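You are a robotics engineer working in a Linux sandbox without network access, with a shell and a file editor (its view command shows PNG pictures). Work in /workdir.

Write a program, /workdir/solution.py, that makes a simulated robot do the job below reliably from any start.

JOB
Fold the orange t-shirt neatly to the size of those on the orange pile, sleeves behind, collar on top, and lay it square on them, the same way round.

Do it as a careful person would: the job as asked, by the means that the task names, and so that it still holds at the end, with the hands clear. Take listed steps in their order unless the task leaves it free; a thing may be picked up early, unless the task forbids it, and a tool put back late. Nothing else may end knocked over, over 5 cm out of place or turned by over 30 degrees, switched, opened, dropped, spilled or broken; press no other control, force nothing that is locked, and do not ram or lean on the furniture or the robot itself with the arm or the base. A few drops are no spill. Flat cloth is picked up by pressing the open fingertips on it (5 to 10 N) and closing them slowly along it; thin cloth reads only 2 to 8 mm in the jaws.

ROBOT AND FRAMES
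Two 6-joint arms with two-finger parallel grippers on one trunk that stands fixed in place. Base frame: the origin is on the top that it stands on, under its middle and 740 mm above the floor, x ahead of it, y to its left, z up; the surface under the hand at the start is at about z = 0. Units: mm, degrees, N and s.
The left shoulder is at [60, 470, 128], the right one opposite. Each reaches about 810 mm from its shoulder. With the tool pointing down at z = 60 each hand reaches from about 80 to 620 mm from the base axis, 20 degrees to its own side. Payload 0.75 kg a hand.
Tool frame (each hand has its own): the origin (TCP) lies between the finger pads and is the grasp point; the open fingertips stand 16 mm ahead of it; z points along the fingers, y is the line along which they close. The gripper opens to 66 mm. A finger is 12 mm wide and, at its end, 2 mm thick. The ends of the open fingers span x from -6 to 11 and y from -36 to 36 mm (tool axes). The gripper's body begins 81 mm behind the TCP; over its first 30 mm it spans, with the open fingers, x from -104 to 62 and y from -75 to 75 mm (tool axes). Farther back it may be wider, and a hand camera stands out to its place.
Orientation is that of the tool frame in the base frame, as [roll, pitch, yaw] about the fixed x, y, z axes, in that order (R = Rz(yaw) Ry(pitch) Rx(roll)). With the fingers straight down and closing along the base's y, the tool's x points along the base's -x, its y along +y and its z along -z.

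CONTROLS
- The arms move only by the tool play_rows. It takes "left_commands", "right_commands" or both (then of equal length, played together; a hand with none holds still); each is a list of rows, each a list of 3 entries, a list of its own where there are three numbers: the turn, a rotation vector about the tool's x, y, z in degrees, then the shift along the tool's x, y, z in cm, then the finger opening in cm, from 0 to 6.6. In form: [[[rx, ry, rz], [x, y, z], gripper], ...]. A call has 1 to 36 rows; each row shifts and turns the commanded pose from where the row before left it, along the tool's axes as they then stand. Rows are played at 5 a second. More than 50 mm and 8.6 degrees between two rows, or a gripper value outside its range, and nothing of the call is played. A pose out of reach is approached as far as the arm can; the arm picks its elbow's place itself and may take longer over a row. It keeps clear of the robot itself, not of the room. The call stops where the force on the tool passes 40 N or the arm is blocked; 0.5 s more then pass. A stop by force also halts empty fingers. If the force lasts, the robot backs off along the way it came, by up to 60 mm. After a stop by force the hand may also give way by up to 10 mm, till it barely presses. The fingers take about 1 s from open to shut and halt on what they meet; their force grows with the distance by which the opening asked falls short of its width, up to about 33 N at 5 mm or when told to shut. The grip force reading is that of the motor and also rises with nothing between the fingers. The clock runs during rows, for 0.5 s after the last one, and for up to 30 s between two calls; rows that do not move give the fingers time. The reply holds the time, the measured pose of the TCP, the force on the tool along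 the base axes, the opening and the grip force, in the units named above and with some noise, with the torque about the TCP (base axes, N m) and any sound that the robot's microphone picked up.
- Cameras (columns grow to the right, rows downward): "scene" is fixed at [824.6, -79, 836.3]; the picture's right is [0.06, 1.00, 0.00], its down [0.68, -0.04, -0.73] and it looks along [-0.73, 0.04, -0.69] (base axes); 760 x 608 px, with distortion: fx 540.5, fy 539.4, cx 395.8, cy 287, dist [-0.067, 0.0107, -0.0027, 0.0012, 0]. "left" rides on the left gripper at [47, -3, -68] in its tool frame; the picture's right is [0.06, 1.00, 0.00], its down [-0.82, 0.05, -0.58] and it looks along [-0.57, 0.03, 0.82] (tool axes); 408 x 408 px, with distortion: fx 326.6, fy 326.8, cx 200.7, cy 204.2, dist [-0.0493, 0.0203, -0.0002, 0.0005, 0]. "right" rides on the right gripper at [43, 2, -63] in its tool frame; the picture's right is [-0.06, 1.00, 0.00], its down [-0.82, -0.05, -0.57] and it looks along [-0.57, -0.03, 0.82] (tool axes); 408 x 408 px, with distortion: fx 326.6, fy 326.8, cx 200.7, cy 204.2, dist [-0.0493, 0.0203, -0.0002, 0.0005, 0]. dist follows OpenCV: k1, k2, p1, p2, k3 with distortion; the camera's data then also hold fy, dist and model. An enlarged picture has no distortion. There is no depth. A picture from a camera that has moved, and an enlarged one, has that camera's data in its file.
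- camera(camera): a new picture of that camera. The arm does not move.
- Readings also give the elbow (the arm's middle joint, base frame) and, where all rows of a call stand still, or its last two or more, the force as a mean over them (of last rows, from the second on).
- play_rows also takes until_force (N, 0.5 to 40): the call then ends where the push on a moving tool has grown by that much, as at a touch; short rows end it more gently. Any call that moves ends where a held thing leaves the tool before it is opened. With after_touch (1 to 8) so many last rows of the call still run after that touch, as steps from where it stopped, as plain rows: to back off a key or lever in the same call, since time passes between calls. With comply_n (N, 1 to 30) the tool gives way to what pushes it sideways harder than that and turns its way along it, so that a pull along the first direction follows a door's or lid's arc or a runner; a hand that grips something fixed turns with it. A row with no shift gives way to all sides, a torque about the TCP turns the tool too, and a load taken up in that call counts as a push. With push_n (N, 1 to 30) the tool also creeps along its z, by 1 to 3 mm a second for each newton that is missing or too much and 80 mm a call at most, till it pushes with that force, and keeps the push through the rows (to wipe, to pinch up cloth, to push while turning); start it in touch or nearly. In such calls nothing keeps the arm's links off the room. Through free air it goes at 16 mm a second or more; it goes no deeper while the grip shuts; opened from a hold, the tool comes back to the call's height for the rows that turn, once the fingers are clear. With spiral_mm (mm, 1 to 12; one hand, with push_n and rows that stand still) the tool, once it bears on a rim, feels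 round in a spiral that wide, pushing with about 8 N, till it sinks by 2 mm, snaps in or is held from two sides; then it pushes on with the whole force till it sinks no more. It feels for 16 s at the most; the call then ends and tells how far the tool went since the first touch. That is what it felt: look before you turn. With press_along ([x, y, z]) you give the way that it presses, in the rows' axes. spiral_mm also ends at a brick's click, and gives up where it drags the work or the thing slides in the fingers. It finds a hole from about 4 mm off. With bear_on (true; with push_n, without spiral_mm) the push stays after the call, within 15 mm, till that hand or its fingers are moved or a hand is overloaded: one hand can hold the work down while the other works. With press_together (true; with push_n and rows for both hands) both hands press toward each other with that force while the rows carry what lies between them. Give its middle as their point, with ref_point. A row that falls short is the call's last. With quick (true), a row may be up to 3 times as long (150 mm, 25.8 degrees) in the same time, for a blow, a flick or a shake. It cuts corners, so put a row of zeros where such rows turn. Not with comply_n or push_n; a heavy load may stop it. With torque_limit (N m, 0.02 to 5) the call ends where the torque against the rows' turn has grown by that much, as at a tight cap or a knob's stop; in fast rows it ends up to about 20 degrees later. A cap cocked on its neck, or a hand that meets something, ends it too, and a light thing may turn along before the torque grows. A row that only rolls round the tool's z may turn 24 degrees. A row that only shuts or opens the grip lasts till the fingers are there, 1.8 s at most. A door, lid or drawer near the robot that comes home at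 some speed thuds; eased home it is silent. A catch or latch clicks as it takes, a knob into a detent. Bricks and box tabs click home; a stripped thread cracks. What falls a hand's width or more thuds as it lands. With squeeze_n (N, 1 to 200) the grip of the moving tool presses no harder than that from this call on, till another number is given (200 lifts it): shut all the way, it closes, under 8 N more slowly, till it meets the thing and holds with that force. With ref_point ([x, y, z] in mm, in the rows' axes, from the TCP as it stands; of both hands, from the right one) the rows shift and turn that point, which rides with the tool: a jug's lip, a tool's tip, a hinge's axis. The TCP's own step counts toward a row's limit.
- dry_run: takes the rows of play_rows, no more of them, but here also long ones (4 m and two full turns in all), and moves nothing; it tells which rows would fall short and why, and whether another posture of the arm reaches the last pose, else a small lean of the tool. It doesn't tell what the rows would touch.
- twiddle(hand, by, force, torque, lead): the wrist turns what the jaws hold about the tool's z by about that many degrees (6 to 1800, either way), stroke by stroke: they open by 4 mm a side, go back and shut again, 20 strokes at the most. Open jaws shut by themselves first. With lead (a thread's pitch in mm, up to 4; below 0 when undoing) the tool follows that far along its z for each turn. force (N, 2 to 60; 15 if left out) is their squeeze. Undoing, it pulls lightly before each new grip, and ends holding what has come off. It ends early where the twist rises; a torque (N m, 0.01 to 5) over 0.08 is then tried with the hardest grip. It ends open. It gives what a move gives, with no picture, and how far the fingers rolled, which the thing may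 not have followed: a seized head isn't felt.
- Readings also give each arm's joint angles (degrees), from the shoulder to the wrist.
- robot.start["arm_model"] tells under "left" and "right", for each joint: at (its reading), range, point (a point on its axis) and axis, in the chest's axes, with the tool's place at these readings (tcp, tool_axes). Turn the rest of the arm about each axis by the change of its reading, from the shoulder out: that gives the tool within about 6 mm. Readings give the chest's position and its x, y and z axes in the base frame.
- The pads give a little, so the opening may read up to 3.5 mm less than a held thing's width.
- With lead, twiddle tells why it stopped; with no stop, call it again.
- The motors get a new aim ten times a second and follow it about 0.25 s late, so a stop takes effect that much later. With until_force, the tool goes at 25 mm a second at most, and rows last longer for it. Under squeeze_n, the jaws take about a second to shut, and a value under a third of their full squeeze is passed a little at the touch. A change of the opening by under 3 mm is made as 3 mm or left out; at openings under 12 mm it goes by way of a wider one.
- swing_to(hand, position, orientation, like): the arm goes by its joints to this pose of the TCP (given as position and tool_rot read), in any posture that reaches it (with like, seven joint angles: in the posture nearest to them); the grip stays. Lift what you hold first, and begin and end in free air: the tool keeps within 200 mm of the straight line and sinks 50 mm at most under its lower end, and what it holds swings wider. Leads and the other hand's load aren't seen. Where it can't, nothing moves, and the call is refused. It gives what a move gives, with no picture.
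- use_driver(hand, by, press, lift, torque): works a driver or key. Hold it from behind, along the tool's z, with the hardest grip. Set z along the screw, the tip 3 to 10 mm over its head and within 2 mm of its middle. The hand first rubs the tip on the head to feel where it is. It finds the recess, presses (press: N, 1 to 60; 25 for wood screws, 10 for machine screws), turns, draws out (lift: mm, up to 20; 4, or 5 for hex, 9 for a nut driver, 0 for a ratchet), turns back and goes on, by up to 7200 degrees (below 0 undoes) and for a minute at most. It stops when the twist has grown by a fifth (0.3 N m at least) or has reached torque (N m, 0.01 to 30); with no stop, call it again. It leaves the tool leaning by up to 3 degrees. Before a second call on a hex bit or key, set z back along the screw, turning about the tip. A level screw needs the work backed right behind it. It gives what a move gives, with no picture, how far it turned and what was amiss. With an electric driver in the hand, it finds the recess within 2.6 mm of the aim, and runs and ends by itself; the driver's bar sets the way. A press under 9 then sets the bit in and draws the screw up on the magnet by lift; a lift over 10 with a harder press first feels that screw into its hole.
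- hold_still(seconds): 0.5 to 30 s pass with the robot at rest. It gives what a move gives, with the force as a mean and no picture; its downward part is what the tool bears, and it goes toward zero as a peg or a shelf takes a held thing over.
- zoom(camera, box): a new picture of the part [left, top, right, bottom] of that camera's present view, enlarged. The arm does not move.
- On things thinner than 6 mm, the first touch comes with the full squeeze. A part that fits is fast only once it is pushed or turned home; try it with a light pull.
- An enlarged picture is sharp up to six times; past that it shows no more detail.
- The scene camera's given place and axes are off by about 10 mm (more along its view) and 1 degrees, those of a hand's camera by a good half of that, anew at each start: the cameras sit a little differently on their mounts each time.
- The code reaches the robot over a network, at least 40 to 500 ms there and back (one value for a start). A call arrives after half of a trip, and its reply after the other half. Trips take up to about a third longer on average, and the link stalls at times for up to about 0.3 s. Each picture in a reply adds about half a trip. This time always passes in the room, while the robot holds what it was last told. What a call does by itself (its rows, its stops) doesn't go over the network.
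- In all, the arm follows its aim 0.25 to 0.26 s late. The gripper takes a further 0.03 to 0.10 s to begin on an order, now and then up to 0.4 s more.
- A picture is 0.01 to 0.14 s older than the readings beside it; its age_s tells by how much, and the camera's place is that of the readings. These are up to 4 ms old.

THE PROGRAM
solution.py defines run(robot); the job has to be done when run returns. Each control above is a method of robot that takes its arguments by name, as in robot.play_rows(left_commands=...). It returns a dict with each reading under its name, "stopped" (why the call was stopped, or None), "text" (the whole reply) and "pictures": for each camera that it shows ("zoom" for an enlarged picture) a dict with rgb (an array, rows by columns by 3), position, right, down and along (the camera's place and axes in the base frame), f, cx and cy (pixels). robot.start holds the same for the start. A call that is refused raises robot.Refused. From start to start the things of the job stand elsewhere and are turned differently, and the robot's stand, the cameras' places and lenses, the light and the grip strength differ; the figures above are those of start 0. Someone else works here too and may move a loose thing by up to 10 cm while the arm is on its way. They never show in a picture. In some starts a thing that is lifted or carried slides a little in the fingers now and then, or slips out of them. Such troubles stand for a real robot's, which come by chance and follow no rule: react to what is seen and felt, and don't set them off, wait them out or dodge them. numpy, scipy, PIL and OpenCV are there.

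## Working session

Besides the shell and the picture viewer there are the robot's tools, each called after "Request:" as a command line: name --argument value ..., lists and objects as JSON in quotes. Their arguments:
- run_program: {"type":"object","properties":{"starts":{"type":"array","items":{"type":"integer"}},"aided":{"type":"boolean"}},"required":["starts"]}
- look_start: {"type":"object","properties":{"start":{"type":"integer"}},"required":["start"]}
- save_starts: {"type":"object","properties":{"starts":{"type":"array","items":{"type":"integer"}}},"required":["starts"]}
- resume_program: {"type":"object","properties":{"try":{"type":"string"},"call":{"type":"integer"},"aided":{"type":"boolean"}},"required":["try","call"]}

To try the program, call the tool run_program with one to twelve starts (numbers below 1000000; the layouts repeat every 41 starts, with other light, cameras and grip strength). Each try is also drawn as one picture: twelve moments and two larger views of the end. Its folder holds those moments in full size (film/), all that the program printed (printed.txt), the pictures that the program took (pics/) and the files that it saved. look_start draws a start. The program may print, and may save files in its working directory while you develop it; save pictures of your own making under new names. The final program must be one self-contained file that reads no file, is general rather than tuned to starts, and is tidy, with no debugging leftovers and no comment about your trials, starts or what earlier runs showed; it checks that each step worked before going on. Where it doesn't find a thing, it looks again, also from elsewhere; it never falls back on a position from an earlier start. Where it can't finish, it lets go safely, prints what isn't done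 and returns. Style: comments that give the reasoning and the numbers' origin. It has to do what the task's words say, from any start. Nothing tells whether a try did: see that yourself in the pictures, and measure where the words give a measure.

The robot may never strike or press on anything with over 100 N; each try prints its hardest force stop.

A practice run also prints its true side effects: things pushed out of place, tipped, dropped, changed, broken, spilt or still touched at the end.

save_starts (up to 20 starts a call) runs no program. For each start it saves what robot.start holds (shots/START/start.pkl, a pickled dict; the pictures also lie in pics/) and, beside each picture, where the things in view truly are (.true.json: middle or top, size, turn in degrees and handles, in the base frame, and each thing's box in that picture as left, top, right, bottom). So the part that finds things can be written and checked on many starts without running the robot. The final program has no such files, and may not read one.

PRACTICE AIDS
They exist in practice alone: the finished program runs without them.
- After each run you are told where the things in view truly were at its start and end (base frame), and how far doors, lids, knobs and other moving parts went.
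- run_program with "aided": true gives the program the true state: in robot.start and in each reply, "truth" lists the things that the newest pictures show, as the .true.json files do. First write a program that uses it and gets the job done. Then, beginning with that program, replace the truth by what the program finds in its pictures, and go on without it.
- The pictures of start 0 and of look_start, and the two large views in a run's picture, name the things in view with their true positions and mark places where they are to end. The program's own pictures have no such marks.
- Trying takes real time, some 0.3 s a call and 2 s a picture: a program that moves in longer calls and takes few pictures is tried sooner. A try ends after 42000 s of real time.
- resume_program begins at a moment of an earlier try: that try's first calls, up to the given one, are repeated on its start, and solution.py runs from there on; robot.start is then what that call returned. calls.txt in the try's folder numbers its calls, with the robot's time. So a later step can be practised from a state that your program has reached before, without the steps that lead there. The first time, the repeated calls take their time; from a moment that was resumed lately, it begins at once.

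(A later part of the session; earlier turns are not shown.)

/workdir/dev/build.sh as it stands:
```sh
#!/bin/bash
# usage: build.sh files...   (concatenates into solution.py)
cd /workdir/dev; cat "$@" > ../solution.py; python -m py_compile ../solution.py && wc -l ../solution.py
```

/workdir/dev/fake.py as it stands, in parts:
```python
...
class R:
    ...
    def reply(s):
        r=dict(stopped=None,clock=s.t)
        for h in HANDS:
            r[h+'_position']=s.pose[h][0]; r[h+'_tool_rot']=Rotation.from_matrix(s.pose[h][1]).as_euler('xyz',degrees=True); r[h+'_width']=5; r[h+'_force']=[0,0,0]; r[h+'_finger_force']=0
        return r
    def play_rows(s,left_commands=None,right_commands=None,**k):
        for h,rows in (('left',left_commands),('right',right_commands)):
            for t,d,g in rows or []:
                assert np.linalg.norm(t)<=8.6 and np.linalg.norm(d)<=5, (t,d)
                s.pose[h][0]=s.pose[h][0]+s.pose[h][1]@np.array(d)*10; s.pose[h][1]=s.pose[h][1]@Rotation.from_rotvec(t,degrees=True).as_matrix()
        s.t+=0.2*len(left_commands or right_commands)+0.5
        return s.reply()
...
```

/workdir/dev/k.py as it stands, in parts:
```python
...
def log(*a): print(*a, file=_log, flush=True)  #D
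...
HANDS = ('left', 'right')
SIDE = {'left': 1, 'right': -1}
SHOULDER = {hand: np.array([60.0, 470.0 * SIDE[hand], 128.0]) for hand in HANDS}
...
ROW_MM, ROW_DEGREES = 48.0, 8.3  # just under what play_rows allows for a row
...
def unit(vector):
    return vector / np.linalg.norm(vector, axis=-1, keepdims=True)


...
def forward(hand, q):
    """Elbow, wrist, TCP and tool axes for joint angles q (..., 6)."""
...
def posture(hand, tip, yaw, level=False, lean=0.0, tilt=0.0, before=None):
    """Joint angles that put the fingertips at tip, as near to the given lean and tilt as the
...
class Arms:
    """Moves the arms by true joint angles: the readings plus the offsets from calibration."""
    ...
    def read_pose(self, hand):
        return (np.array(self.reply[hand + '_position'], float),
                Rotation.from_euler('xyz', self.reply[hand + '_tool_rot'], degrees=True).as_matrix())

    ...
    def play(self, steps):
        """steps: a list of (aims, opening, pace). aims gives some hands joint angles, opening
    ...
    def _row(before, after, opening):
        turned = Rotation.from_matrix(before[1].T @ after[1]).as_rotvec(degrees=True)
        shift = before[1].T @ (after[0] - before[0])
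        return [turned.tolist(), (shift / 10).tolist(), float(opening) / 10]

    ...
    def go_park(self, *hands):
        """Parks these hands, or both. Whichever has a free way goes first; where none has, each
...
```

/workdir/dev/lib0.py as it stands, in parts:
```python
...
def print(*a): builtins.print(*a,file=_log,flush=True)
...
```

```bash
cd /workdir/runs; head -40 042_start104/log.txt | cut -c1-220; grep -c TROUBLE */log.txt | grep -v ":0" | tail -30; grep -h TROUBLE 03[5-9]*/log.txt 04*/log.txt | cut -c1-200
```

```text
  play t=2.9 rows 3 sim 2.9 real 1 l tip [299.4 419.2 268.7] err [-0.5 -0.9 -1.3] F [ 0.5  1.1 -1.3] w 66.0/0
  play t=4.1 rows 3 sim 1.2 real 1 r tip [ 300.8 -417.9  271.9] err [0.9 2.  1.9] F [4.6 2.1 3.6] w 66.0/0
  play t=7.7 rows 13 sim 3.6 real 2 r tip [ 308.  -173.8  508.2] err [-1.6 -2.9 -1.6] F [-4.4 -4.3 -9. ] w 66.0/0
  play t=8.6 rows 1 sim 0.9 real 0 r tip [ 308.1 -173.8  509.3] err [-1.5 -2.9 -0.6] F [-4.2 -3.6 -8.2] w 66.0/0
  play t=13.8 rows 21 sim 5.2 real 3 l tip [359.4 356.7 474.5] err [-2.2 -1.3  0.2] F [-3.3  4.4 -9.8] w 66.0/0
  play t=14.6 rows 1 sim 0.8 real 1 l tip [359.4 356.7 474.8] err [-2.2 -1.3  0.5] F [-1.8  2.  -5.8] w 66.0/0
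  play t=17.6 rows 10 sim 3.0 real 1 l tip [218.1 120.8 494.4] err [-2.1 -6.3 -5. ] F [ 1.  -3.9  5.2] w 66.0/0
  play t=18.5 rows 1 sim 0.9 real 0 l tip [217.8 120.4 494.3] err [-2.4 -6.7 -5.2] F [ 1.5 -3.6  4.9] w 66.0/0
  play t=20.3 rows 4 sim 1.8 real 1 r tip [ 373.8 -328.   507. ] err [ 1.1 -3.9 -1.4] F [ 4.1 -0.2  6.9] w 66.0/0
  play t=21.1 rows 1 sim 0.8 real 1 r tip [ 373.2 -327.6  506.9] err [ 0.6 -3.6 -1.5] F [4.1 1.9 7.3] w 66.0/0
  play t=24.1 rows 10 sim 3.0 real 1 r tip [  84.9 -265.   388.4] err [-1.8  2.4  0.2] F [1.6 3.9 5.6] w 66.0/0
  play t=24.9 rows 1 sim 0.8 real 0 r tip [  85.1 -265.4  388.1] err [-1.6  2.  -0.1] F [2.  2.6 5.5] w 66.0/0
  play t=27.6 rows 8 sim 2.7 real 1 l tip [365.8 433.5 449.7] err [-1.6 -0.3 -0.6] F [ 1.7 -1.2  4.3] w 66.0/0
  play t=28.4 rows 1 sim 0.8 real 1 l tip [365.4 433.8 449.3] err [-1.9 -0.  -1. ] F [ 2.5 -2.5  4.1] w 66.0/0
  play t=30.6 rows 5 sim 2.2 real 1 l tip [458.5 249.9 509.4] err [-0.3 -0.3 -5.2] F [-3.6  4.  -8. ] w 66.0/0
  play t=31.4 rows 1 sim 0.8 real 0 l tip [457.9 249.1 509.8] err [-0.9 -1.1 -4.8] F [-4.6  3.3 -7.9] w 66.0/0
  play t=34.6 rows 11 sim 3.2 real 2 l tip [ 41.7 142.9 417.2] err [-6.2 -5.  -5. ] F [ 0.  -3.9  4.5] w 66.0/0
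  play t=35.5 rows 1 sim 0.9 real 1 l tip [ 41.8 143.3 416.8] err [-6.1 -4.7 -5.4] F [-0.7 -4.1  5.1] w 66.0/0
  play t=37.8 rows 7 sim 2.3 real 1 r tip [ 298.5 -419.6  273.2] err [-1.6  0.2  3.2] F [0.3 0.7 2.5] w 66.0/0
  play t=39.7 rows 6 sim 1.9 real 1 l tip [261.5 191.6 448.1] err [-8.2 -8.1 -2.2] F [ 0.7 -4.2  5. ] w 66.0/0
  play t=40.5 rows 1 sim 0.8 real 1 l tip [262.5 192.1 448.4] err [-7.2 -7.7 -1.9] F [ 0.1 -3.6  3.3] w 66.0/0
  play t=42.3 rows 5 sim 1.8 real 1 l tip [303.5 234.5 332.8] err [-14.6 -39.1  45.3] F [-1.   3.2 -4.6] w 66.0/0
TROUBLE stopped in row 5 (left hand): the arm was blocked; the commanded pose is now the measured one None
  play t=45.4 rows 12 sim 3.1 real 2 l tip [301.2 398.5 330. ] err [-2.4 -3.5  4. ] F [-4.   0.4 -4.8] w 66.0/0
  play t=46.2 rows 1 sim 0.8 real 1 l tip [301.  398.3 330.3] err [-2.6 -3.7  4.3] F [-3.6  0.5 -5.3] w 66.0/0
  play t=49.0 rows 9 sim 2.8 real 1 l tip [359.2 115.4 330.1] err [-0.7 -5.2  7.5] F [-0.7  1.8 -0.8] w 66.0/0
  play t=49.8 rows 1 sim 0.8 real 0 l tip [359.4 115.5 330.2] err [-0.5 -5.1  7.6] F [-1.9  4.5 -1.8] w 66.0/0
  play t=53.4 rows 14 sim 3.6 real 2 l tip [ 83.4 237.1 389.2] err [-4.  -2.6  3.8] F [-1.6 -3.9  2.6] w 66.0/0
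  play t=54.3 rows 1 sim 0.9 real 1 l tip [ 83.6 237.8 388. ] err [-3.9 -2.   2.6] F [-1.5 -3.2  3.8] w 66.0/0
  play t=58.7 rows 18 sim 4.4 real 2 l tip [ 274.7 -114.1  238.2] err [-8.5 -1.6  1.3] F [-2.4  5.7 -0.5] w 66.0/0
  play t=59.6 rows 1 sim 0.9 real 1 l tip [ 274.9 -114.2  237. ] err [-8.3 -1.7  0.1] F [-2.9  8.3 -2.5] w 66.0/0
  play t=67.4 rows 35 sim 7.8 real 4 l tip [172.6  70.6 357.7] err [-1.  -5.3 -3. ] F [ 0.1 -1.8 -1.4] w 66.0/0
  play t=68.2 rows 1 sim 0.8 real 1 l tip [172.4  70.7 358.1] err [-1.2 -5.2 -2.7] F [ 1.1 -1.2 -1.5] w 66.0/0
  play t=71.7 rows 13 sim 3.5 real 2 l tip [320.3 247.3 301.7] err [-0.6 -4.8  6. ] F [ 3.7 -0.5  2.7] w 66.0/0
  play t=72.5 rows 1 sim 0.8 real 0 l tip [319.9 247.5 301.3] err [-1.  -4.6  5.6] F [ 3.1 -0.6  1.3] w 66.0/0
  play t=75.1 rows 9 sim 2.6 real 1 l tip [157.5  -7.7 278.1] err [-2.9  2.8 -2.9] F [-2.2  5.2 -2.5] w 66.0/0
  play t=76.0 rows 1 sim 0.9 real 0 l tip [157.9  -8.5 278.8] err [-2.5  2.1 -2.3] F [-0.9  4.9 -1.8] w 66.0/0
  play t=80.0 rows 16 sim 4.0 real 2 l tip [299.  414.3 269.5] err [-0.8 -5.5 -0.5] F [-1.   0.6 -3.5] w 66.0/0
  play t=84.7 rows 20 sim 4.7 real 3 r tip [ 292.5 -298.2  227.3] err [-0.5  0.4  3.3] F [ 3.6 -0.1  0.7] w 66.0/0
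  play t=85.5 rows 1 sim 0.8 real 0 r tip [ 292.9 -298.1  227.3] err [-0.2  0.5  3.2] F [ 3.2 -0.6  1.1] w 66.0/0
010_start18/log.txt:1
010_start19/log.txt:2
010_start2/log.txt:2
010_start21/log.txt:1
010_start8/log.txt:1
016_start11/log.txt:1
020_start0/log.txt:2
020_start27/log.txt:2
020_start5/log.txt:5
021_start11/log.txt:1
025_start11/log.txt:1
031_start0/log.txt:1
031_start11/log.txt:1
031_start12/log.txt:6
031_start17/log.txt:3
031_start2/log.txt:1
031_start20/log.txt:1
031_start27/log.txt:2
031_start9/log.txt:2
038_start14/log.txt:1
038_start36/log.txt:1
038_start38/log.txt:1
039_start41/log.txt:1
039_start42/log.txt:1
039_start45/log.txt:1
039_start49/log.txt:1
039_start55/log.txt:1
039_start63/log.txt:1
039_start71/log.txt:1
042_start104/log.txt:3
TROUBLE stopped in row 9 (left hand): the force on the tool passed its limit at 129 N (the readings are from after the stop); the commanded pose is now the measured one None
TROUBLE stopped in row 12 (left hand): the held thing left the tool; the commanded pose is now the measured one None
TROUBLE stopped in row 10 (left hand): the held thing left the tool; the commanded pose is now the measured one None
TROUBLE stopped in row 12 (left hand): the held thing left the tool; the commanded pose is now the measured one None
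TROUBLE right hand out of reach, approached as far as the arm can row 11 (row 11: the arm would meet the other arm; short by 28.0 mm and 2.0 degrees)
TROUBLE stopped in row 10 (left hand): the held thing left the tool; the commanded pose is now the measured one None
TROUBLE stopped in row 12 (left hand): the held thing left the tool; the commanded pose is now the measured one None
TROUBLE left hand out of reach, approached as far as the arm can row 2 (row 2: the arm would meet the other arm; short by 39.0 mm and 4.0 degrees)
TROUBLE stopped in row 12 (left hand): the held thing left the tool; the commanded pose is now the measured one None
TROUBLE right hand out of reach, approached as far as the arm can row 2 (row 2: the arm is stretched; short by 24.0 mm and 7.0 degrees)
TROUBLE stopped in row 5 (left hand): the arm was blocked; the commanded pose is now the measured one None
TROUBLE left hand out of reach, approached as far as the arm can row 11 (row 11: the arm is stretched; short by 12.0 mm and 1.0 degrees)
TROUBLE right hand out of reach, approached as far as the arm can row 24 (row 24: the arm is stretched; short by 5.0 mm and 1.0 degrees)
```

```bash
cd /workdir/dev; export OMP_NUM_THREADS=1; cp ../solution.py /tmp/sol_v042.py; cat > e26.py <<'EOF'


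def run(robot):
    arms = Arms(robot)
    arms.go_park()
    log(robot.start['arm_model'])
    for hand in HANDS:
        for base in ([-30 * SIDE[hand], 40, 0, 0, 60, 0], [-80 * SIDE[hand], 55, 0, 20, 70, 30], [-35 * SIDE[hand], 20, 0, 0, 50, 0]):
            out = []
            for e in (16, 20, 24, 27, 30, 33, 36, 40):
                q = np.array(base, float); q[2] = e
                pose = forward(hand, q)[2:]
                r = robot.dry_run(**{hand + '_commands': [Arms._row(arms.commanded[hand], pose, 66)]})
                out.append((e, r['text'][:160]))
            log(hand, base)
            for o in out: log('   ', o)
EOF
./build.sh k.py e26.py
```

```text
345 ../solution.py
```

Request:
run_program --starts '[104]' --aided true

```text
start 104: the program ran to its end; ended at 9 s after 50 calls; force stops 0; side effects: none; picture: runs/043_start104/film.png
truly, at the start (base frame, mm): orange t-shirt middle [193.0, -220.0, 28.0], its own corners (two of the hem, then the upper outer ends) [[243.0, -262.0, 2.0], [253.0, -171.0, 2.0], [237.0, -134.0, 1.0], [199.0, -313.0, 1.0]], the middle of its top edge [111.0, -160.0, 2.0], 20% lying open; folded orange t-shirt middle [264.0, 104.0, 31.0], turned 78.0 degrees; folded orange t-shirt middle [267.0, 115.0, 10.0], turned 75.0 degrees
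truly, at the end (base frame, mm): orange t-shirt middle [193.0, -220.0, 28.0], its own corners (two of the hem, then the upper outer ends) [[243.0, -262.0, 2.0], [253.0, -171.0, 2.0], [237.0, -134.0, 1.0], [199.0, -313.0, 1.0]], the middle of its top edge [111.0, -160.0, 2.0], 20% lying open; folded orange t-shirt middle [264.0, 104.0, 31.0], turned 78.0 degrees; folded orange t-shirt middle [267.0, 115.0, 10.0], turned 75.0 degrees
```

```bash
cd /workdir; cp /tmp/sol_v042.py solution.py; cat runs/043_start104/log.txt | cut -c1-1500
```

```text
  play t=1.2 rows 3 sim 1.2 real 1 l tip [299.2 419.6 269.4] err [-0.7 -0.5 -0.6] F [ 0.7  1.  -0.9] w 66.0/0
  play t=2.5 rows 3 sim 1.3 real 1 r tip [ 300.4 -418.1  271.9] err [0.5 1.8 1.9] F [4.2 1.2 3.7] w 66.0/0
{'left': {'at': [0.23, -3.71, 0.0, 99.36, -0.12, 85.52, -0.33], 'range': [[-175.0, 175.0], [-104.0, 70.0], [0.0, 0.0], [2.0, 178.0], [-175.0, 175.0], [-105.0, 126.0], [-175.0, 175.0]], 'point': [[60.0, 470.0, -48.0], [60.0, 470.0, 0.0], [60.0, 470.0, 0.0], [100.0, 469.8, 303.3], [299.0, 469.0, 283.6], [398.5, 468.6, 273.7], [396.4, 468.9, 169.0]], 'axis': [[0.0, 0.0, -1.0], [0.0041, 1.0, 0.0], [0.0, 0.0, 0.0], [0.0041, 1.0, 0.0], [-0.9951, 0.004, 0.0984], [0.0043, 1.0, 0.0021], [0.0204, -0.0021, 0.9998]], 'slides': [False, False, False, False, False, False, False], 'tcp': [394.6, 469.1, 74.0], 'tool_axes': [[-0.9998, 0.0091, 0.0196], [0.0092, 1.0, 0.002], [-0.0196, 0.0021, -0.9998]]}, 'right': {'at': [35.69, -12.61, 0.0, 80.63, 0.04, 113.04, 35.54], 'range': [[-175.0, 175.0], [-104.0, 70.0], [0.0, 0.0], [2.0, 178.0], [-175.0, 175.0], [-105.0, 126.0], [-175.0, 175.0]], 'point': [[60.0, -470.0, -48.0], [60.0, -470.0, 0.0], [60.0, -470.0, 0.0], [54.0, -474.3, 305.8], [204.6, -366.1, 380.7], [280.0, -312.0, 418.1], [278.4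, -313.1, 313.4]], 'axis': [[0.0, 0.0, 1.0], [-0.5834, 0.8122, 0.0], [0.0, 0.0, 0.0], [-0.5834, 0.8122, 0.0], [0.7532, 0.541, 0.3743], [-0.5836, 0.8121, 0.0006], [-0.0154, -0.0103, -0.9998]], 'slides': [False, False, False, False, False, False, False], 'tcp': [277.0, -314.1, 218.4], 'tool_axes': [[-0.9999, -0.0019, 0.0146], [-0.0021, 0.9999, -0.0102], [-0.0146, -0.0103, -0.9998]]}}
left [-30, 40, 0, 0, 60, 0]
    (16, 'every row is in reach')
    (20, 'every row is in reach')
    (24, 'every row is in reach')
    (27, 'every row is in reach')
    (30, 'every row is in reach')
    (33, 'every row is in reach')
    (36, 'every row is in reach')
    (40, 'every row is in reach')
left [-80, 55, 0, 20, 70, 30]
    (16, 'every row is in reach')
    (20, 'every row is in reach')
    (24, 'every row is in reach')
    (27, 'every row is in reach')
    (30, 'every row is in reach')
    (33, 'every row is in reach')
    (36, 'every row is in reach')
    (40, 'every row is in reach')
left [-35, 20, 0, 0, 50, 0]
    (16, 'every row is in reach')
    (20, 'every row is in reach')
    (24, 'every row is in reach')
    (27, 'every row is in reach')
    (30, 'every row is in reach')
    (33, 'every row is in reach')
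    (36, 'every row is in reach')
    (40, 'every row is in reach')
right [30, 40, 0, 0, 60, 0]
    (16, 'every row is in reach')
    (20, 'every row is in reach')
    (24, 'every row is in reach')
    (27, 'every row is in reach')
    (30, 'every row is in reach')
    (33, 'every row is in reach')
    (36, 'every row is in reach')
    (40, 'every row is in reach')
right [80, 55, 0, 20, 70, 30]
    (16, 'right hand would fall short: row 1 (row 1: the arm is stretched; short by 5.0 mm and 0.0 degrees; another posture of the arm reaches the last pose)')
    (20, 'every row is in reach')
    (24, 'every row is in reach')
    (27, 'every row is in reach')
    (30, 'every row is in reach')
    (33, 'every row is in reach')
    (36, 'every row is in reach')
    (40, 'every row is in reach')
right [35, 20, 0, 0, 50, 0]
    (16, 'every row is in reach')
    (20, 'every row is in reach')
    (24, 'every row is in reach')
    (27, 'every row is in reach')
    (30, 'every row is in reach')
    (33, 'every row is in reach')
    (36, 'every row is in reach')
    (40, 'every row is in reach')
```

```bash
cd /workdir/runs; cat > /tmp/t.py <<'EOF'
import re,glob,numpy as np
np.set_printoptions(precision=1,suppress=True,linewidth=200)
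for f in sorted(glob.glob('042_*/log.txt')+glob.glob('039_*/log.txt')):
    segs=[{'l':[],'r':[]}]; why=[]
    for line in open(f):
        if line.startswith('TROUBLE'): segs.append({'l':[],'r':[]}); why.append(line[8:60])
        for h,a,b in re.findall(r' ([lr]) tip \[(.*?)\] err \[(.*?)\]',line):
            t,e=np.array(a.split(),float),np.array(b.split(),float)
            if t[2]>60 and np.abs(e).max()<25: segs[-1][h].append(np.r_[t,e])
    for i,s in enumerate(segs):
        o=[]
        for h in 'lr':
            A=np.array(s[h])
            if len(A)<15: o.append('   -'); continue
            P=A[:,:3]-[300,0,200]; M=np.concatenate([np.c_[np.eye(3),-np.array([[0,-p[2],p[1]],[p[2],0,-p[0]],[-p[1],p[0],0]])] for p in P])
            x=np.linalg.lstsq(M,A[:,3:].ravel(),rcond=None)[0]
            o.append('%s n%d t%s r%s'%(h,len(A),x[:3],np.degrees(x[3:])))
        print(f[:12],i,*o,why[i-1] if i else '')
EOF
python /tmp/t.py
```

```text
039_start41/ 0 l n267 t[ 0.7  1.4 -2.6] r[ 0.3 -0.3 -0.1] r n240 t[ 1.1 -0.3 -5.8] r[-0.5 -0.5  0.2] 
039_start41/ 1 l n56 t[ 0.3 -0.7 -3.1] r[-0.1  0.2  0. ] r n42 t[-0.4  0.7 -2.5] r[0.2 0.7 0.2] stopped in row 12 (left hand): the held thing left t
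039_start42/ 0 l n44 t[-0.8  2.  -0.8] r[-0.1 -0.   0.2] r n67 t[-1.3  0.2  0.5] r[0.7 0.5 0.1] 
039_start42/ 1 l n162 t[-0.5  1.8  0.9] r[-0.5 -0.1 -0.1] r n121 t[-0.7  1.4 -2.9] r[ 0.5 -0.1  0.2] right hand out of reach, approached as far as the ar
039_start43/ 0 l n227 t[-0.8  0.4 -2.4] r[-0.3 -0.1 -0.2] r n131 t[ 0.9 -1.6 -0.1] r[ 0.3 -0.4 -0. ] 
039_start44/ 0 l n159 t[-1.2  2.1  1.1] r[-0.5 -0.3 -0. ] r n95 t[-1.5 -1.9 -3.2] r[-0.3  0.3  0.1] 
039_start45/ 0 l n54 t[-1.4 -0.4  1.7] r[-0.6  0.4 -0. ] r n60 t[-1.1 -0.3  2.3] r[0.7 0.2 0.2] 
039_start45/ 1 l n84 t[-2.1 -0.6 -0.9] r[-0.4 -0.1 -0.2] r n57 t[-0.2 -1.8 -7.3] r[-0.8 -0.6  0.2] stopped in row 10 (left hand): the held thing left t
039_start46/ 0 l n113 t[0.2 0.8 1. ] r[-0.7  0.2 -0. ] r n97 t[ 1.5 -1.4 -7.8] r[-1.  -0.3  0. ] 
039_start47/ 0 l n329 t[-0.9 -0.5 -2.5] r[-0.1  0.2 -0.1] r n257 t[-0.3  2.  -9. ] r[-0.8 -0.4  0.1] 
039_start48/ 0 l n163 t[ 1.2  0.5 -4.4] r[0.5 0.  0.1] r n188 t[-0.4 -0.2 -6.3] r[-0.5 -0.   0.1] 
039_start49/ 0 l n46 t[0.5 1.1 0.7] r[-0.3 -0.1  0.1] r n60 t[ 0.  -2.1  1.7] r[ 0.6 -0.3 -0. ] 
039_start49/ 1 l n97 t[-1.7  0.1 -1.2] r[-0.1 -0.4 -0.1] r n67 t[-1.6 -3.1 -5.1] r[-0.8 -0.3  0.2] stopped in row 12 (left hand): the held thing left t
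039_start55/ 0 l n90 t[-1.6  2.   1.1] r[-0.7 -0.2 -0. ] r n97 t[ 0.4 -0.7 -1.4] r[ 0.1 -0.2 -0.1] 
039_start55/ 1 l n171 t[-3.2  3.7  9.9] r[-1.8  0.2  0.3] r n205 t[ 2.2  0.1 -2.6] r[-0.4 -0.6  0.2] left hand out of reach, approached as far as the arm
039_start63/ 0 l n235 t[ 3.6  1.4 -5.5] r[ 0.8 -0.5  0.3] r n234 t[ 0.3 -2.3 -4.9] r[-0.4 -0.3  0. ] 
039_start63/ 1 l n39 t[-1.8  0.3 -2. ] r[-0.3 -0.5 -0.3] r n58 t[-0.  -2.2 -1. ] r[ 0.3 -0.5 -0.1] stopped in row 12 (left hand): the held thing left t
039_start71/ 0 l n135 t[-0.2  1.6  1.5] r[-0.6 -0.3  0.1] r n190 t[2.4 1.1 1.8] r[ 0.3 -0.1  0. ] 
039_start71/ 1 l n66 t[ 0.1  2.  -8.3] r[ 0.5  0.2 -0. ] r n108 t[-1.8 -3.3  0.3] r[1.1 0.4 0. ] right hand out of reach, approached as far as the ar
042_start104 0    -    - 
042_start104 1 l n134 t[-1.6 -4.2  1.2] r[-0.  -0.2 -0.5] r n146 t[ 3.1 -1.   2.1] r[ 0.2 -0.7 -0.4] stopped in row 5 (left hand): the arm was blocked; t
042_start104 2 l n41 t[ 2.6  6.4 -2. ] r[-0.8  0.1  0.1] r n47 t[ 6.3 -0.6  6.4] r[ 0.4 -0.3 -0.3] left hand out of reach, approached as far as the arm
042_start104 3 l n16 t[ 8.1  7.5 -6.2] r[ 0.5 -0.4  0.6]    - right hand out of reach, approached as far as the ar
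042_start112 0 l n139 t[0.1 0.5 0.1] r[-0.3 -0.3 -0. ] r n110 t[-0.4 -1.6 -2.9] r[-0.3 -0.1  0. ] 
042_start52/ 0 l n135 t[-0.8 -0.3 -1. ] r[-0.3 -0.3 -0.2] r n94 t[-3.  -0.8 -0.6] r[0.1 0.  0.4] 
042_start58/ 0 l n126 t[-2.9  1.3  0.5] r[-0.7  0.1 -0.2] r n88 t[ 1.   0.2 -4.8] r[-0.3  0.4  0. ] 
042_start62/ 0 l n109 t[-0.9 -0.3  1.4] r[-0.6 -0.2 -0.3] r n95 t[-1.6 -1.8 -2.7] r[-0.   0.3  0.2] 
042_start66/ 0 l n116 t[ 1.  0. -5.] r[ 0.5 -0.2 -0.1] r n166 t[-2.4 -0.9 -7. ] r[-0.6 -0.4  0.4] 
042_start74/ 0 l n117 t[ 0.1  1.7 -5.9] r[ 0.8 -0.1 -0.2] r n162 t[-0.5  0.1 -4.7] r[-0.5 -0.2  0.2] 
042_start78/ 0 l n108 t[-1.   1.3  1.3] r[-0.5 -0.1 -0.1] r n115 t[-0.9  0.6 -3.1] r[-0.2  0.2  0.4] 
042_start82/ 0 l n166 t[ 0.6  2.3 -7.5] r[ 0.8  0.1 -0.2] r n205 t[-1.7 -0.7 -8. ] r[-0.7 -0.1  0.2] 
042_start84/ 0 l n227 t[ 0.7 -0.5  0.1] r[-0.4  0.1 -0. ] r n84 t[-0.6 -1.4 -5.6] r[-0.5 -0.  -0.1] 
042_start88/ 0 l n121 t[ 1.3  1.8 -5.7] r[ 0.6 -0.3 -0.1] r n144 t[-0.7 -0.3 -6. ] r[-0.7 -0.3  0.1] 
042_start90/ 0 l n199 t[ 0.4  1.8 -1.4] r[-0.1 -0.1 -0.1] r n170 t[-0.3 -1.9 -1.5] r[-0.2 -0.3  0.1] 
```

```bash
cd /workdir/dev; export OMP_NUM_THREADS=1; cat > e26.py <<'EOF'


def run(robot):
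    arms = Arms(robot)
    arms.go_park()
    A = {h: posture(h, np.array([200., 150 * SIDE[h], 200]), 0.) for h in HANDS}
    B = {h: posture(h, np.array([420., 300 * SIDE[h], 250]), 20.) for h in HANDS}
    base = []
    def seq(tag):
        arms.go_park()
        out = []
        for aims in (A, B, arms.park):
            arms.play([(aims, None, ROW_MM)])
            out.append([arms.read_pose(h) for h in HANDS])
        if not base: base.extend(out)
        log('SEQ', tag)
        for o, b in zip(out, base):
            log('SEQ   ', *['%s %s |' % (p[0] - q[0], Rotation.from_matrix(p[1] @ q[1].T).as_rotvec(degrees=True)) for p, q in zip(o, b)])
    def swing():
        arms.go_park()
        for h in HANDS:
            tcp, axes = arms.commanded[h]
            try:
                r = robot.swing_to(hand=h, position=tcp.tolist(), orientation=Rotation.from_matrix(axes).as_euler('xyz', degrees=True).tolist(), like=list(arms.reply[h + '_joint angles']))
                arms.reply = r
                log('SWING', r['text'][:300].replace('\n', ' / '), r['clock'], arms.read_pose(h)[0] - tcp)
            except robot.Refused as e:
                log('SWING refused', e)
    seq('base'); seq('again')
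    swing(); seq('after swing')
    # out of reach
    q = np.array([-30, 30, 30, 0, 60, 0.]); arms.play([({'left': q}, None, ROW_MM)])
    tcp, axes = arms.commanded['left']; d = unit(forward('left', q)[1] - SHOULDER['left'])
    r = robot.play_rows(left_commands=[[[0, 0, 0], (axes.T @ d * 3).tolist(), 6.6]] * 3); arms.reply = r
    log('OUT', r['text'][:400].replace('\n', ' / '))
    arms.commanded['left'] = arms.read_pose('left')
    seq('after out of reach')
    swing(); seq('after swing')
    arms.play([(A, None, ROW_MM)])
    r = robot.play_rows(left_commands=[[[0, 3, 0], [-3, 2, -2], 6.6]] * 3, until_force=0.5); arms.reply = r
    log('STOP', r['stopped'])
    arms.commanded['left'] = arms.read_pose('left')
    seq('after stop')
    swing(); seq('after swing')
EOF
./build.sh k.py e26.py
```

```text
373 ../solution.py
```

Request:
run_program --starts '[104]' --aided true

```text
start 104: the program ran to its end; ended at 63 s after 36 calls; force stops 0; side effects: none; picture: runs/044_start104/film.png
truly, at the start (base frame, mm): orange t-shirt middle [193.0, -220.0, 28.0], its own corners (two of the hem, then the upper outer ends) [[243.0, -262.0, 2.0], [253.0, -171.0, 2.0], [237.0, -134.0, 1.0], [199.0, -313.0, 1.0]], the middle of its top edge [111.0, -160.0, 2.0], 20% lying open; folded orange t-shirt middle [264.0, 104.0, 31.0], turned 78.0 degrees; folded orange t-shirt middle [267.0, 115.0, 10.0], turned 75.0 degrees
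truly, at the end (base frame, mm): orange t-shirt middle [193.0, -220.0, 28.0], its own corners (two of the hem, then the upper outer ends) [[243.0, -262.0, 2.0], [253.0, -171.0, 2.0], [237.0, -134.0, 1.0], [199.0, -313.0, 1.0]], the middle of its top edge [111.0, -160.0, 2.0], 20% lying open; folded orange t-shirt middle [264.0, 104.0, 31.0], turned 78.0 degrees; folded orange t-shirt middle [267.0, 115.0, 10.0], turned 75.0 degrees
```

```bash
cd /workdir; cp /tmp/sol_v042.py solution.py; grep -v "play t" runs/044_start104/log.txt | cut -c1-500
```

```text
SEQ base
SEQ    [0. 0. 0.] [0. 0. 0.] | [0. 0. 0.] [0. 0. 0.] |
SEQ    [0. 0. 0.] [0. 0. 0.] | [0. 0. 0.] [0. 0. 0.] |
SEQ    [0. 0. 0.] [0. 0. 0.] | [0. 0. 0.] [0. 0. 0.] |
SEQ again
SEQ    [ 2.1 -2.   1.8] [-0.2  0.  -0. ] | [-0.5 -0.5 -0.4] [-0.   0.2  0.1] |
SEQ    [ 0.4  2.4 -3.1] [0.2 0.1 0.2] | [-0.3  0.3  2.6] [0.2 0.1 0.1] |
SEQ    [-0.6  7.6 -0.4] [0.1 0.1 0.3] | [-0.4 -0.8  0.1] [-0.1 -0.2  0.3] |
SWING clock: 15.0 / left_position: [302.8, 421.5, 285.0] / left_tool_rot: [179.9, 0.0, -180.0] / left_force: [1.1, 1.1, 2.8] / left_wrist_torque: [-0.01, -0.08, -0.07] / left_width: 66.0 / left_finger_force: 0.2 / left_joint angles: [11.4, -20.2, 0.0, 99.7, -0.1, 100.5, 11.3] / left_elbow: [13.0, 479.0, 429.9] / right_posi 15.0 [ 0.3  1.5 -1. ]
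SWING clock: 15.9 / left_position: [302.5, 421.1, 284.0] / left_tool_rot: [179.8, -0.4, -179.9] / left_force: [-0.9, 1.2, 0.0] / left_wrist_torque: [0.0, -0.1, -0.03] / left_width: 66.0 / left_finger_force: 0.1 / left_joint angles: [11.5, -19.9, 0.0, 99.7, -0.1, 100.7, 11.5] / left_elbow: [15.1, 478.7, 430.0] / right_posit 15.9 [ 0.5  1.4 -1.2]
SEQ after swing
SEQ    [-2.8  2.7 -1.4] [-0.1  0.9  0.2] | [-0.1 -6.6 -3. ] [-0.4  0.8 -0.1] |
SEQ    [-4.   2.5 -7.4] [0.  1.1 0.2] | [-0.9  1.3 -6.7] [-0.4  1.  -0.1] |
SEQ    [-0.1  4.2 -4.5] [0.2 1.3 0.1] | [-1.4 -1.1 -2.3] [-0.5  0.5  0.1] |
OUT clock: 25.6 / left_position: [617.7, 149.2, 404.7] / left_tool_rot: [-179.7, 59.1, 150.5] / left_force: [-1.7, -0.3, 0.6] / left_wrist_torque: [-0.07, -0.09, 0.04] / left_width: 66.0 / left_finger_force: 0.0 / left_joint angles: [29.9, 37.7, 0.0, 15.9, 0.0, 67.4, 0.1] / left_elbow: [259.8, 354.9, 329.0] / left hand out of reach, approached as far as the arm can: row 1 (row 1: the arm is stretched; short by 20.0 mm 
SEQ after out of reach
SEQ    [ 3.3 -1.7 -0.7] [-0.3  0.2 -0.2] | [ 1.3 -2.  -0.1] [-0.5  0.6  0.1] |
SEQ    [-0.9  4.5 -2.3] [-0.2  0.2 -0.1] | [-1.3 -0.3 -5.2] [-0.2  0.9 -0.2] |
SEQ    [-2.   0.7  0.4] [-0.2 -0.   0.1] | [ 0.  -0.1 -3. ] [-0.6  0.5  0. ] |
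SWING clock: 35.0 / left_position: [302.2, 418.4, 284.4] / left_tool_rot: [180.0, -0.2, 179.9] / left_force: [1.6, -0.5, 2.8] / left_wrist_torque: [0.0, 0.01, 0.08] / left_width: 66.0 / left_finger_force: 0.0 / left_joint angles: [12.0, -20.1, 0.0, 99.7, 0.1, 100.5, 11.8] / left_elbow: [13.9, 480.2, 429.9] / right_position 35.0 [-0.3 -1.6 -1.6]
SWING clock: 35.9 / left_position: [302.2, 418.5, 284.2] / left_tool_rot: [180.0, -0.2, 179.9] / left_force: [-1.2, -0.8, 0.5] / left_wrist_torque: [-0.05, -0.07, 0.05] / left_width: 66.0 / left_finger_force: 0.0 / left_joint angles: [12.0, -20.1, 0.0, 99.8, 0.1, 100.5, 11.8] / left_elbow: [13.9, 480.2, 429.9] / right_posi 35.9 [ 1.3  1.4 -3.6]
SEQ after swing
SEQ    [ 1.   0.5 -0.6] [-0.2  0.8  0. ] | [-1.5 -3.  -4.1] [-0.6  0.6  0.2] |
SEQ    [ -1.2  -0.2 -11.1] [ 0.1  1.2 -0. ] | [-1.9 -1.8 -8.1] [-0.2  0.9  0.1] |
SEQ    [ 2.5  2.  -3.2] [-0.   1.2  0.1] | [ 2.3 -0.1 -4.9] [-0.6  0.6  0. ] |
STOP stopped in row 1 (left hand): the force on the tool changed by as much as was asked; the commanded pose now lies on the row's line, as far along as the tool got
SEQ after stop
SEQ    [ 2.2 -3.8  3.6] [-1.3  0.2  0.1] | [ -2.3 -10.8  -3.8] [-0.6  0.6  0.1] |
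SEQ    [ 2.9 -0.5 -4.1] [-0.7  0.5  0.1] | [-3.5 -2.7 -4.6] [-0.3  0.9  0.2] |
SEQ    [ 2.6  0.4 -1.4] [-1.1  0.3  0.4] | [-1.2 -1.8 -1.4] [-0.7  0.6  0.2] |
SWING clock: 56.0 / left_position: [304.2, 419.3, 281.9] / left_tool_rot: [-179.9, -0.9, 180.0] / left_force: [5.1, -0.4, 2.3] / left_wrist_torque: [-0.04, 0.0, 0.09] / left_width: 66.0 / left_finger_force: 0.1 / left_joint angles: [11.5, -19.4, 0.0, 99.6, 0.3, 100.7, 11.5] / left_elbow: [18.0, 478.8, 431.0] / right_positi 56.0 [ 1.7 -0.7 -4.1]
SWING clock: 56.8 / left_position: [304.1, 419.9, 281.8] / left_tool_rot: [179.9, -0.9, 180.0] / left_force: [3.7, -0.3, 2.5] / left_wrist_torque: [-0.06, 0.01, 0.05] / left_width: 66.0 / left_finger_force: 0.0 / left_joint angles: [11.5, -19.4, 0.0, 99.7, 0.1, 100.7, 11.5] / left_elbow: [17.1, 479.2, 431.1] / right_positi 56.8 [ 1.   1.  -2.9]
SEQ after swing
SEQ    [ 5.5  0.7 -2.5] [-0.1  1.  -0.1] | [ 1.3 -4.3 -1.1] [-0.8  0.7  0.2] |
SEQ    [-1.3  2.2 -5.9] [-0.1  1.   0.2] | [-3.2  1.8 -6.5] [-0.2  0.8 -0.1] |
SEQ    [ 0.8  0.1 -2.2] [0.1 1.1 0.1] | [ 4.  -0.1 -3.4] [-0.5  0.5  0. ] |
```

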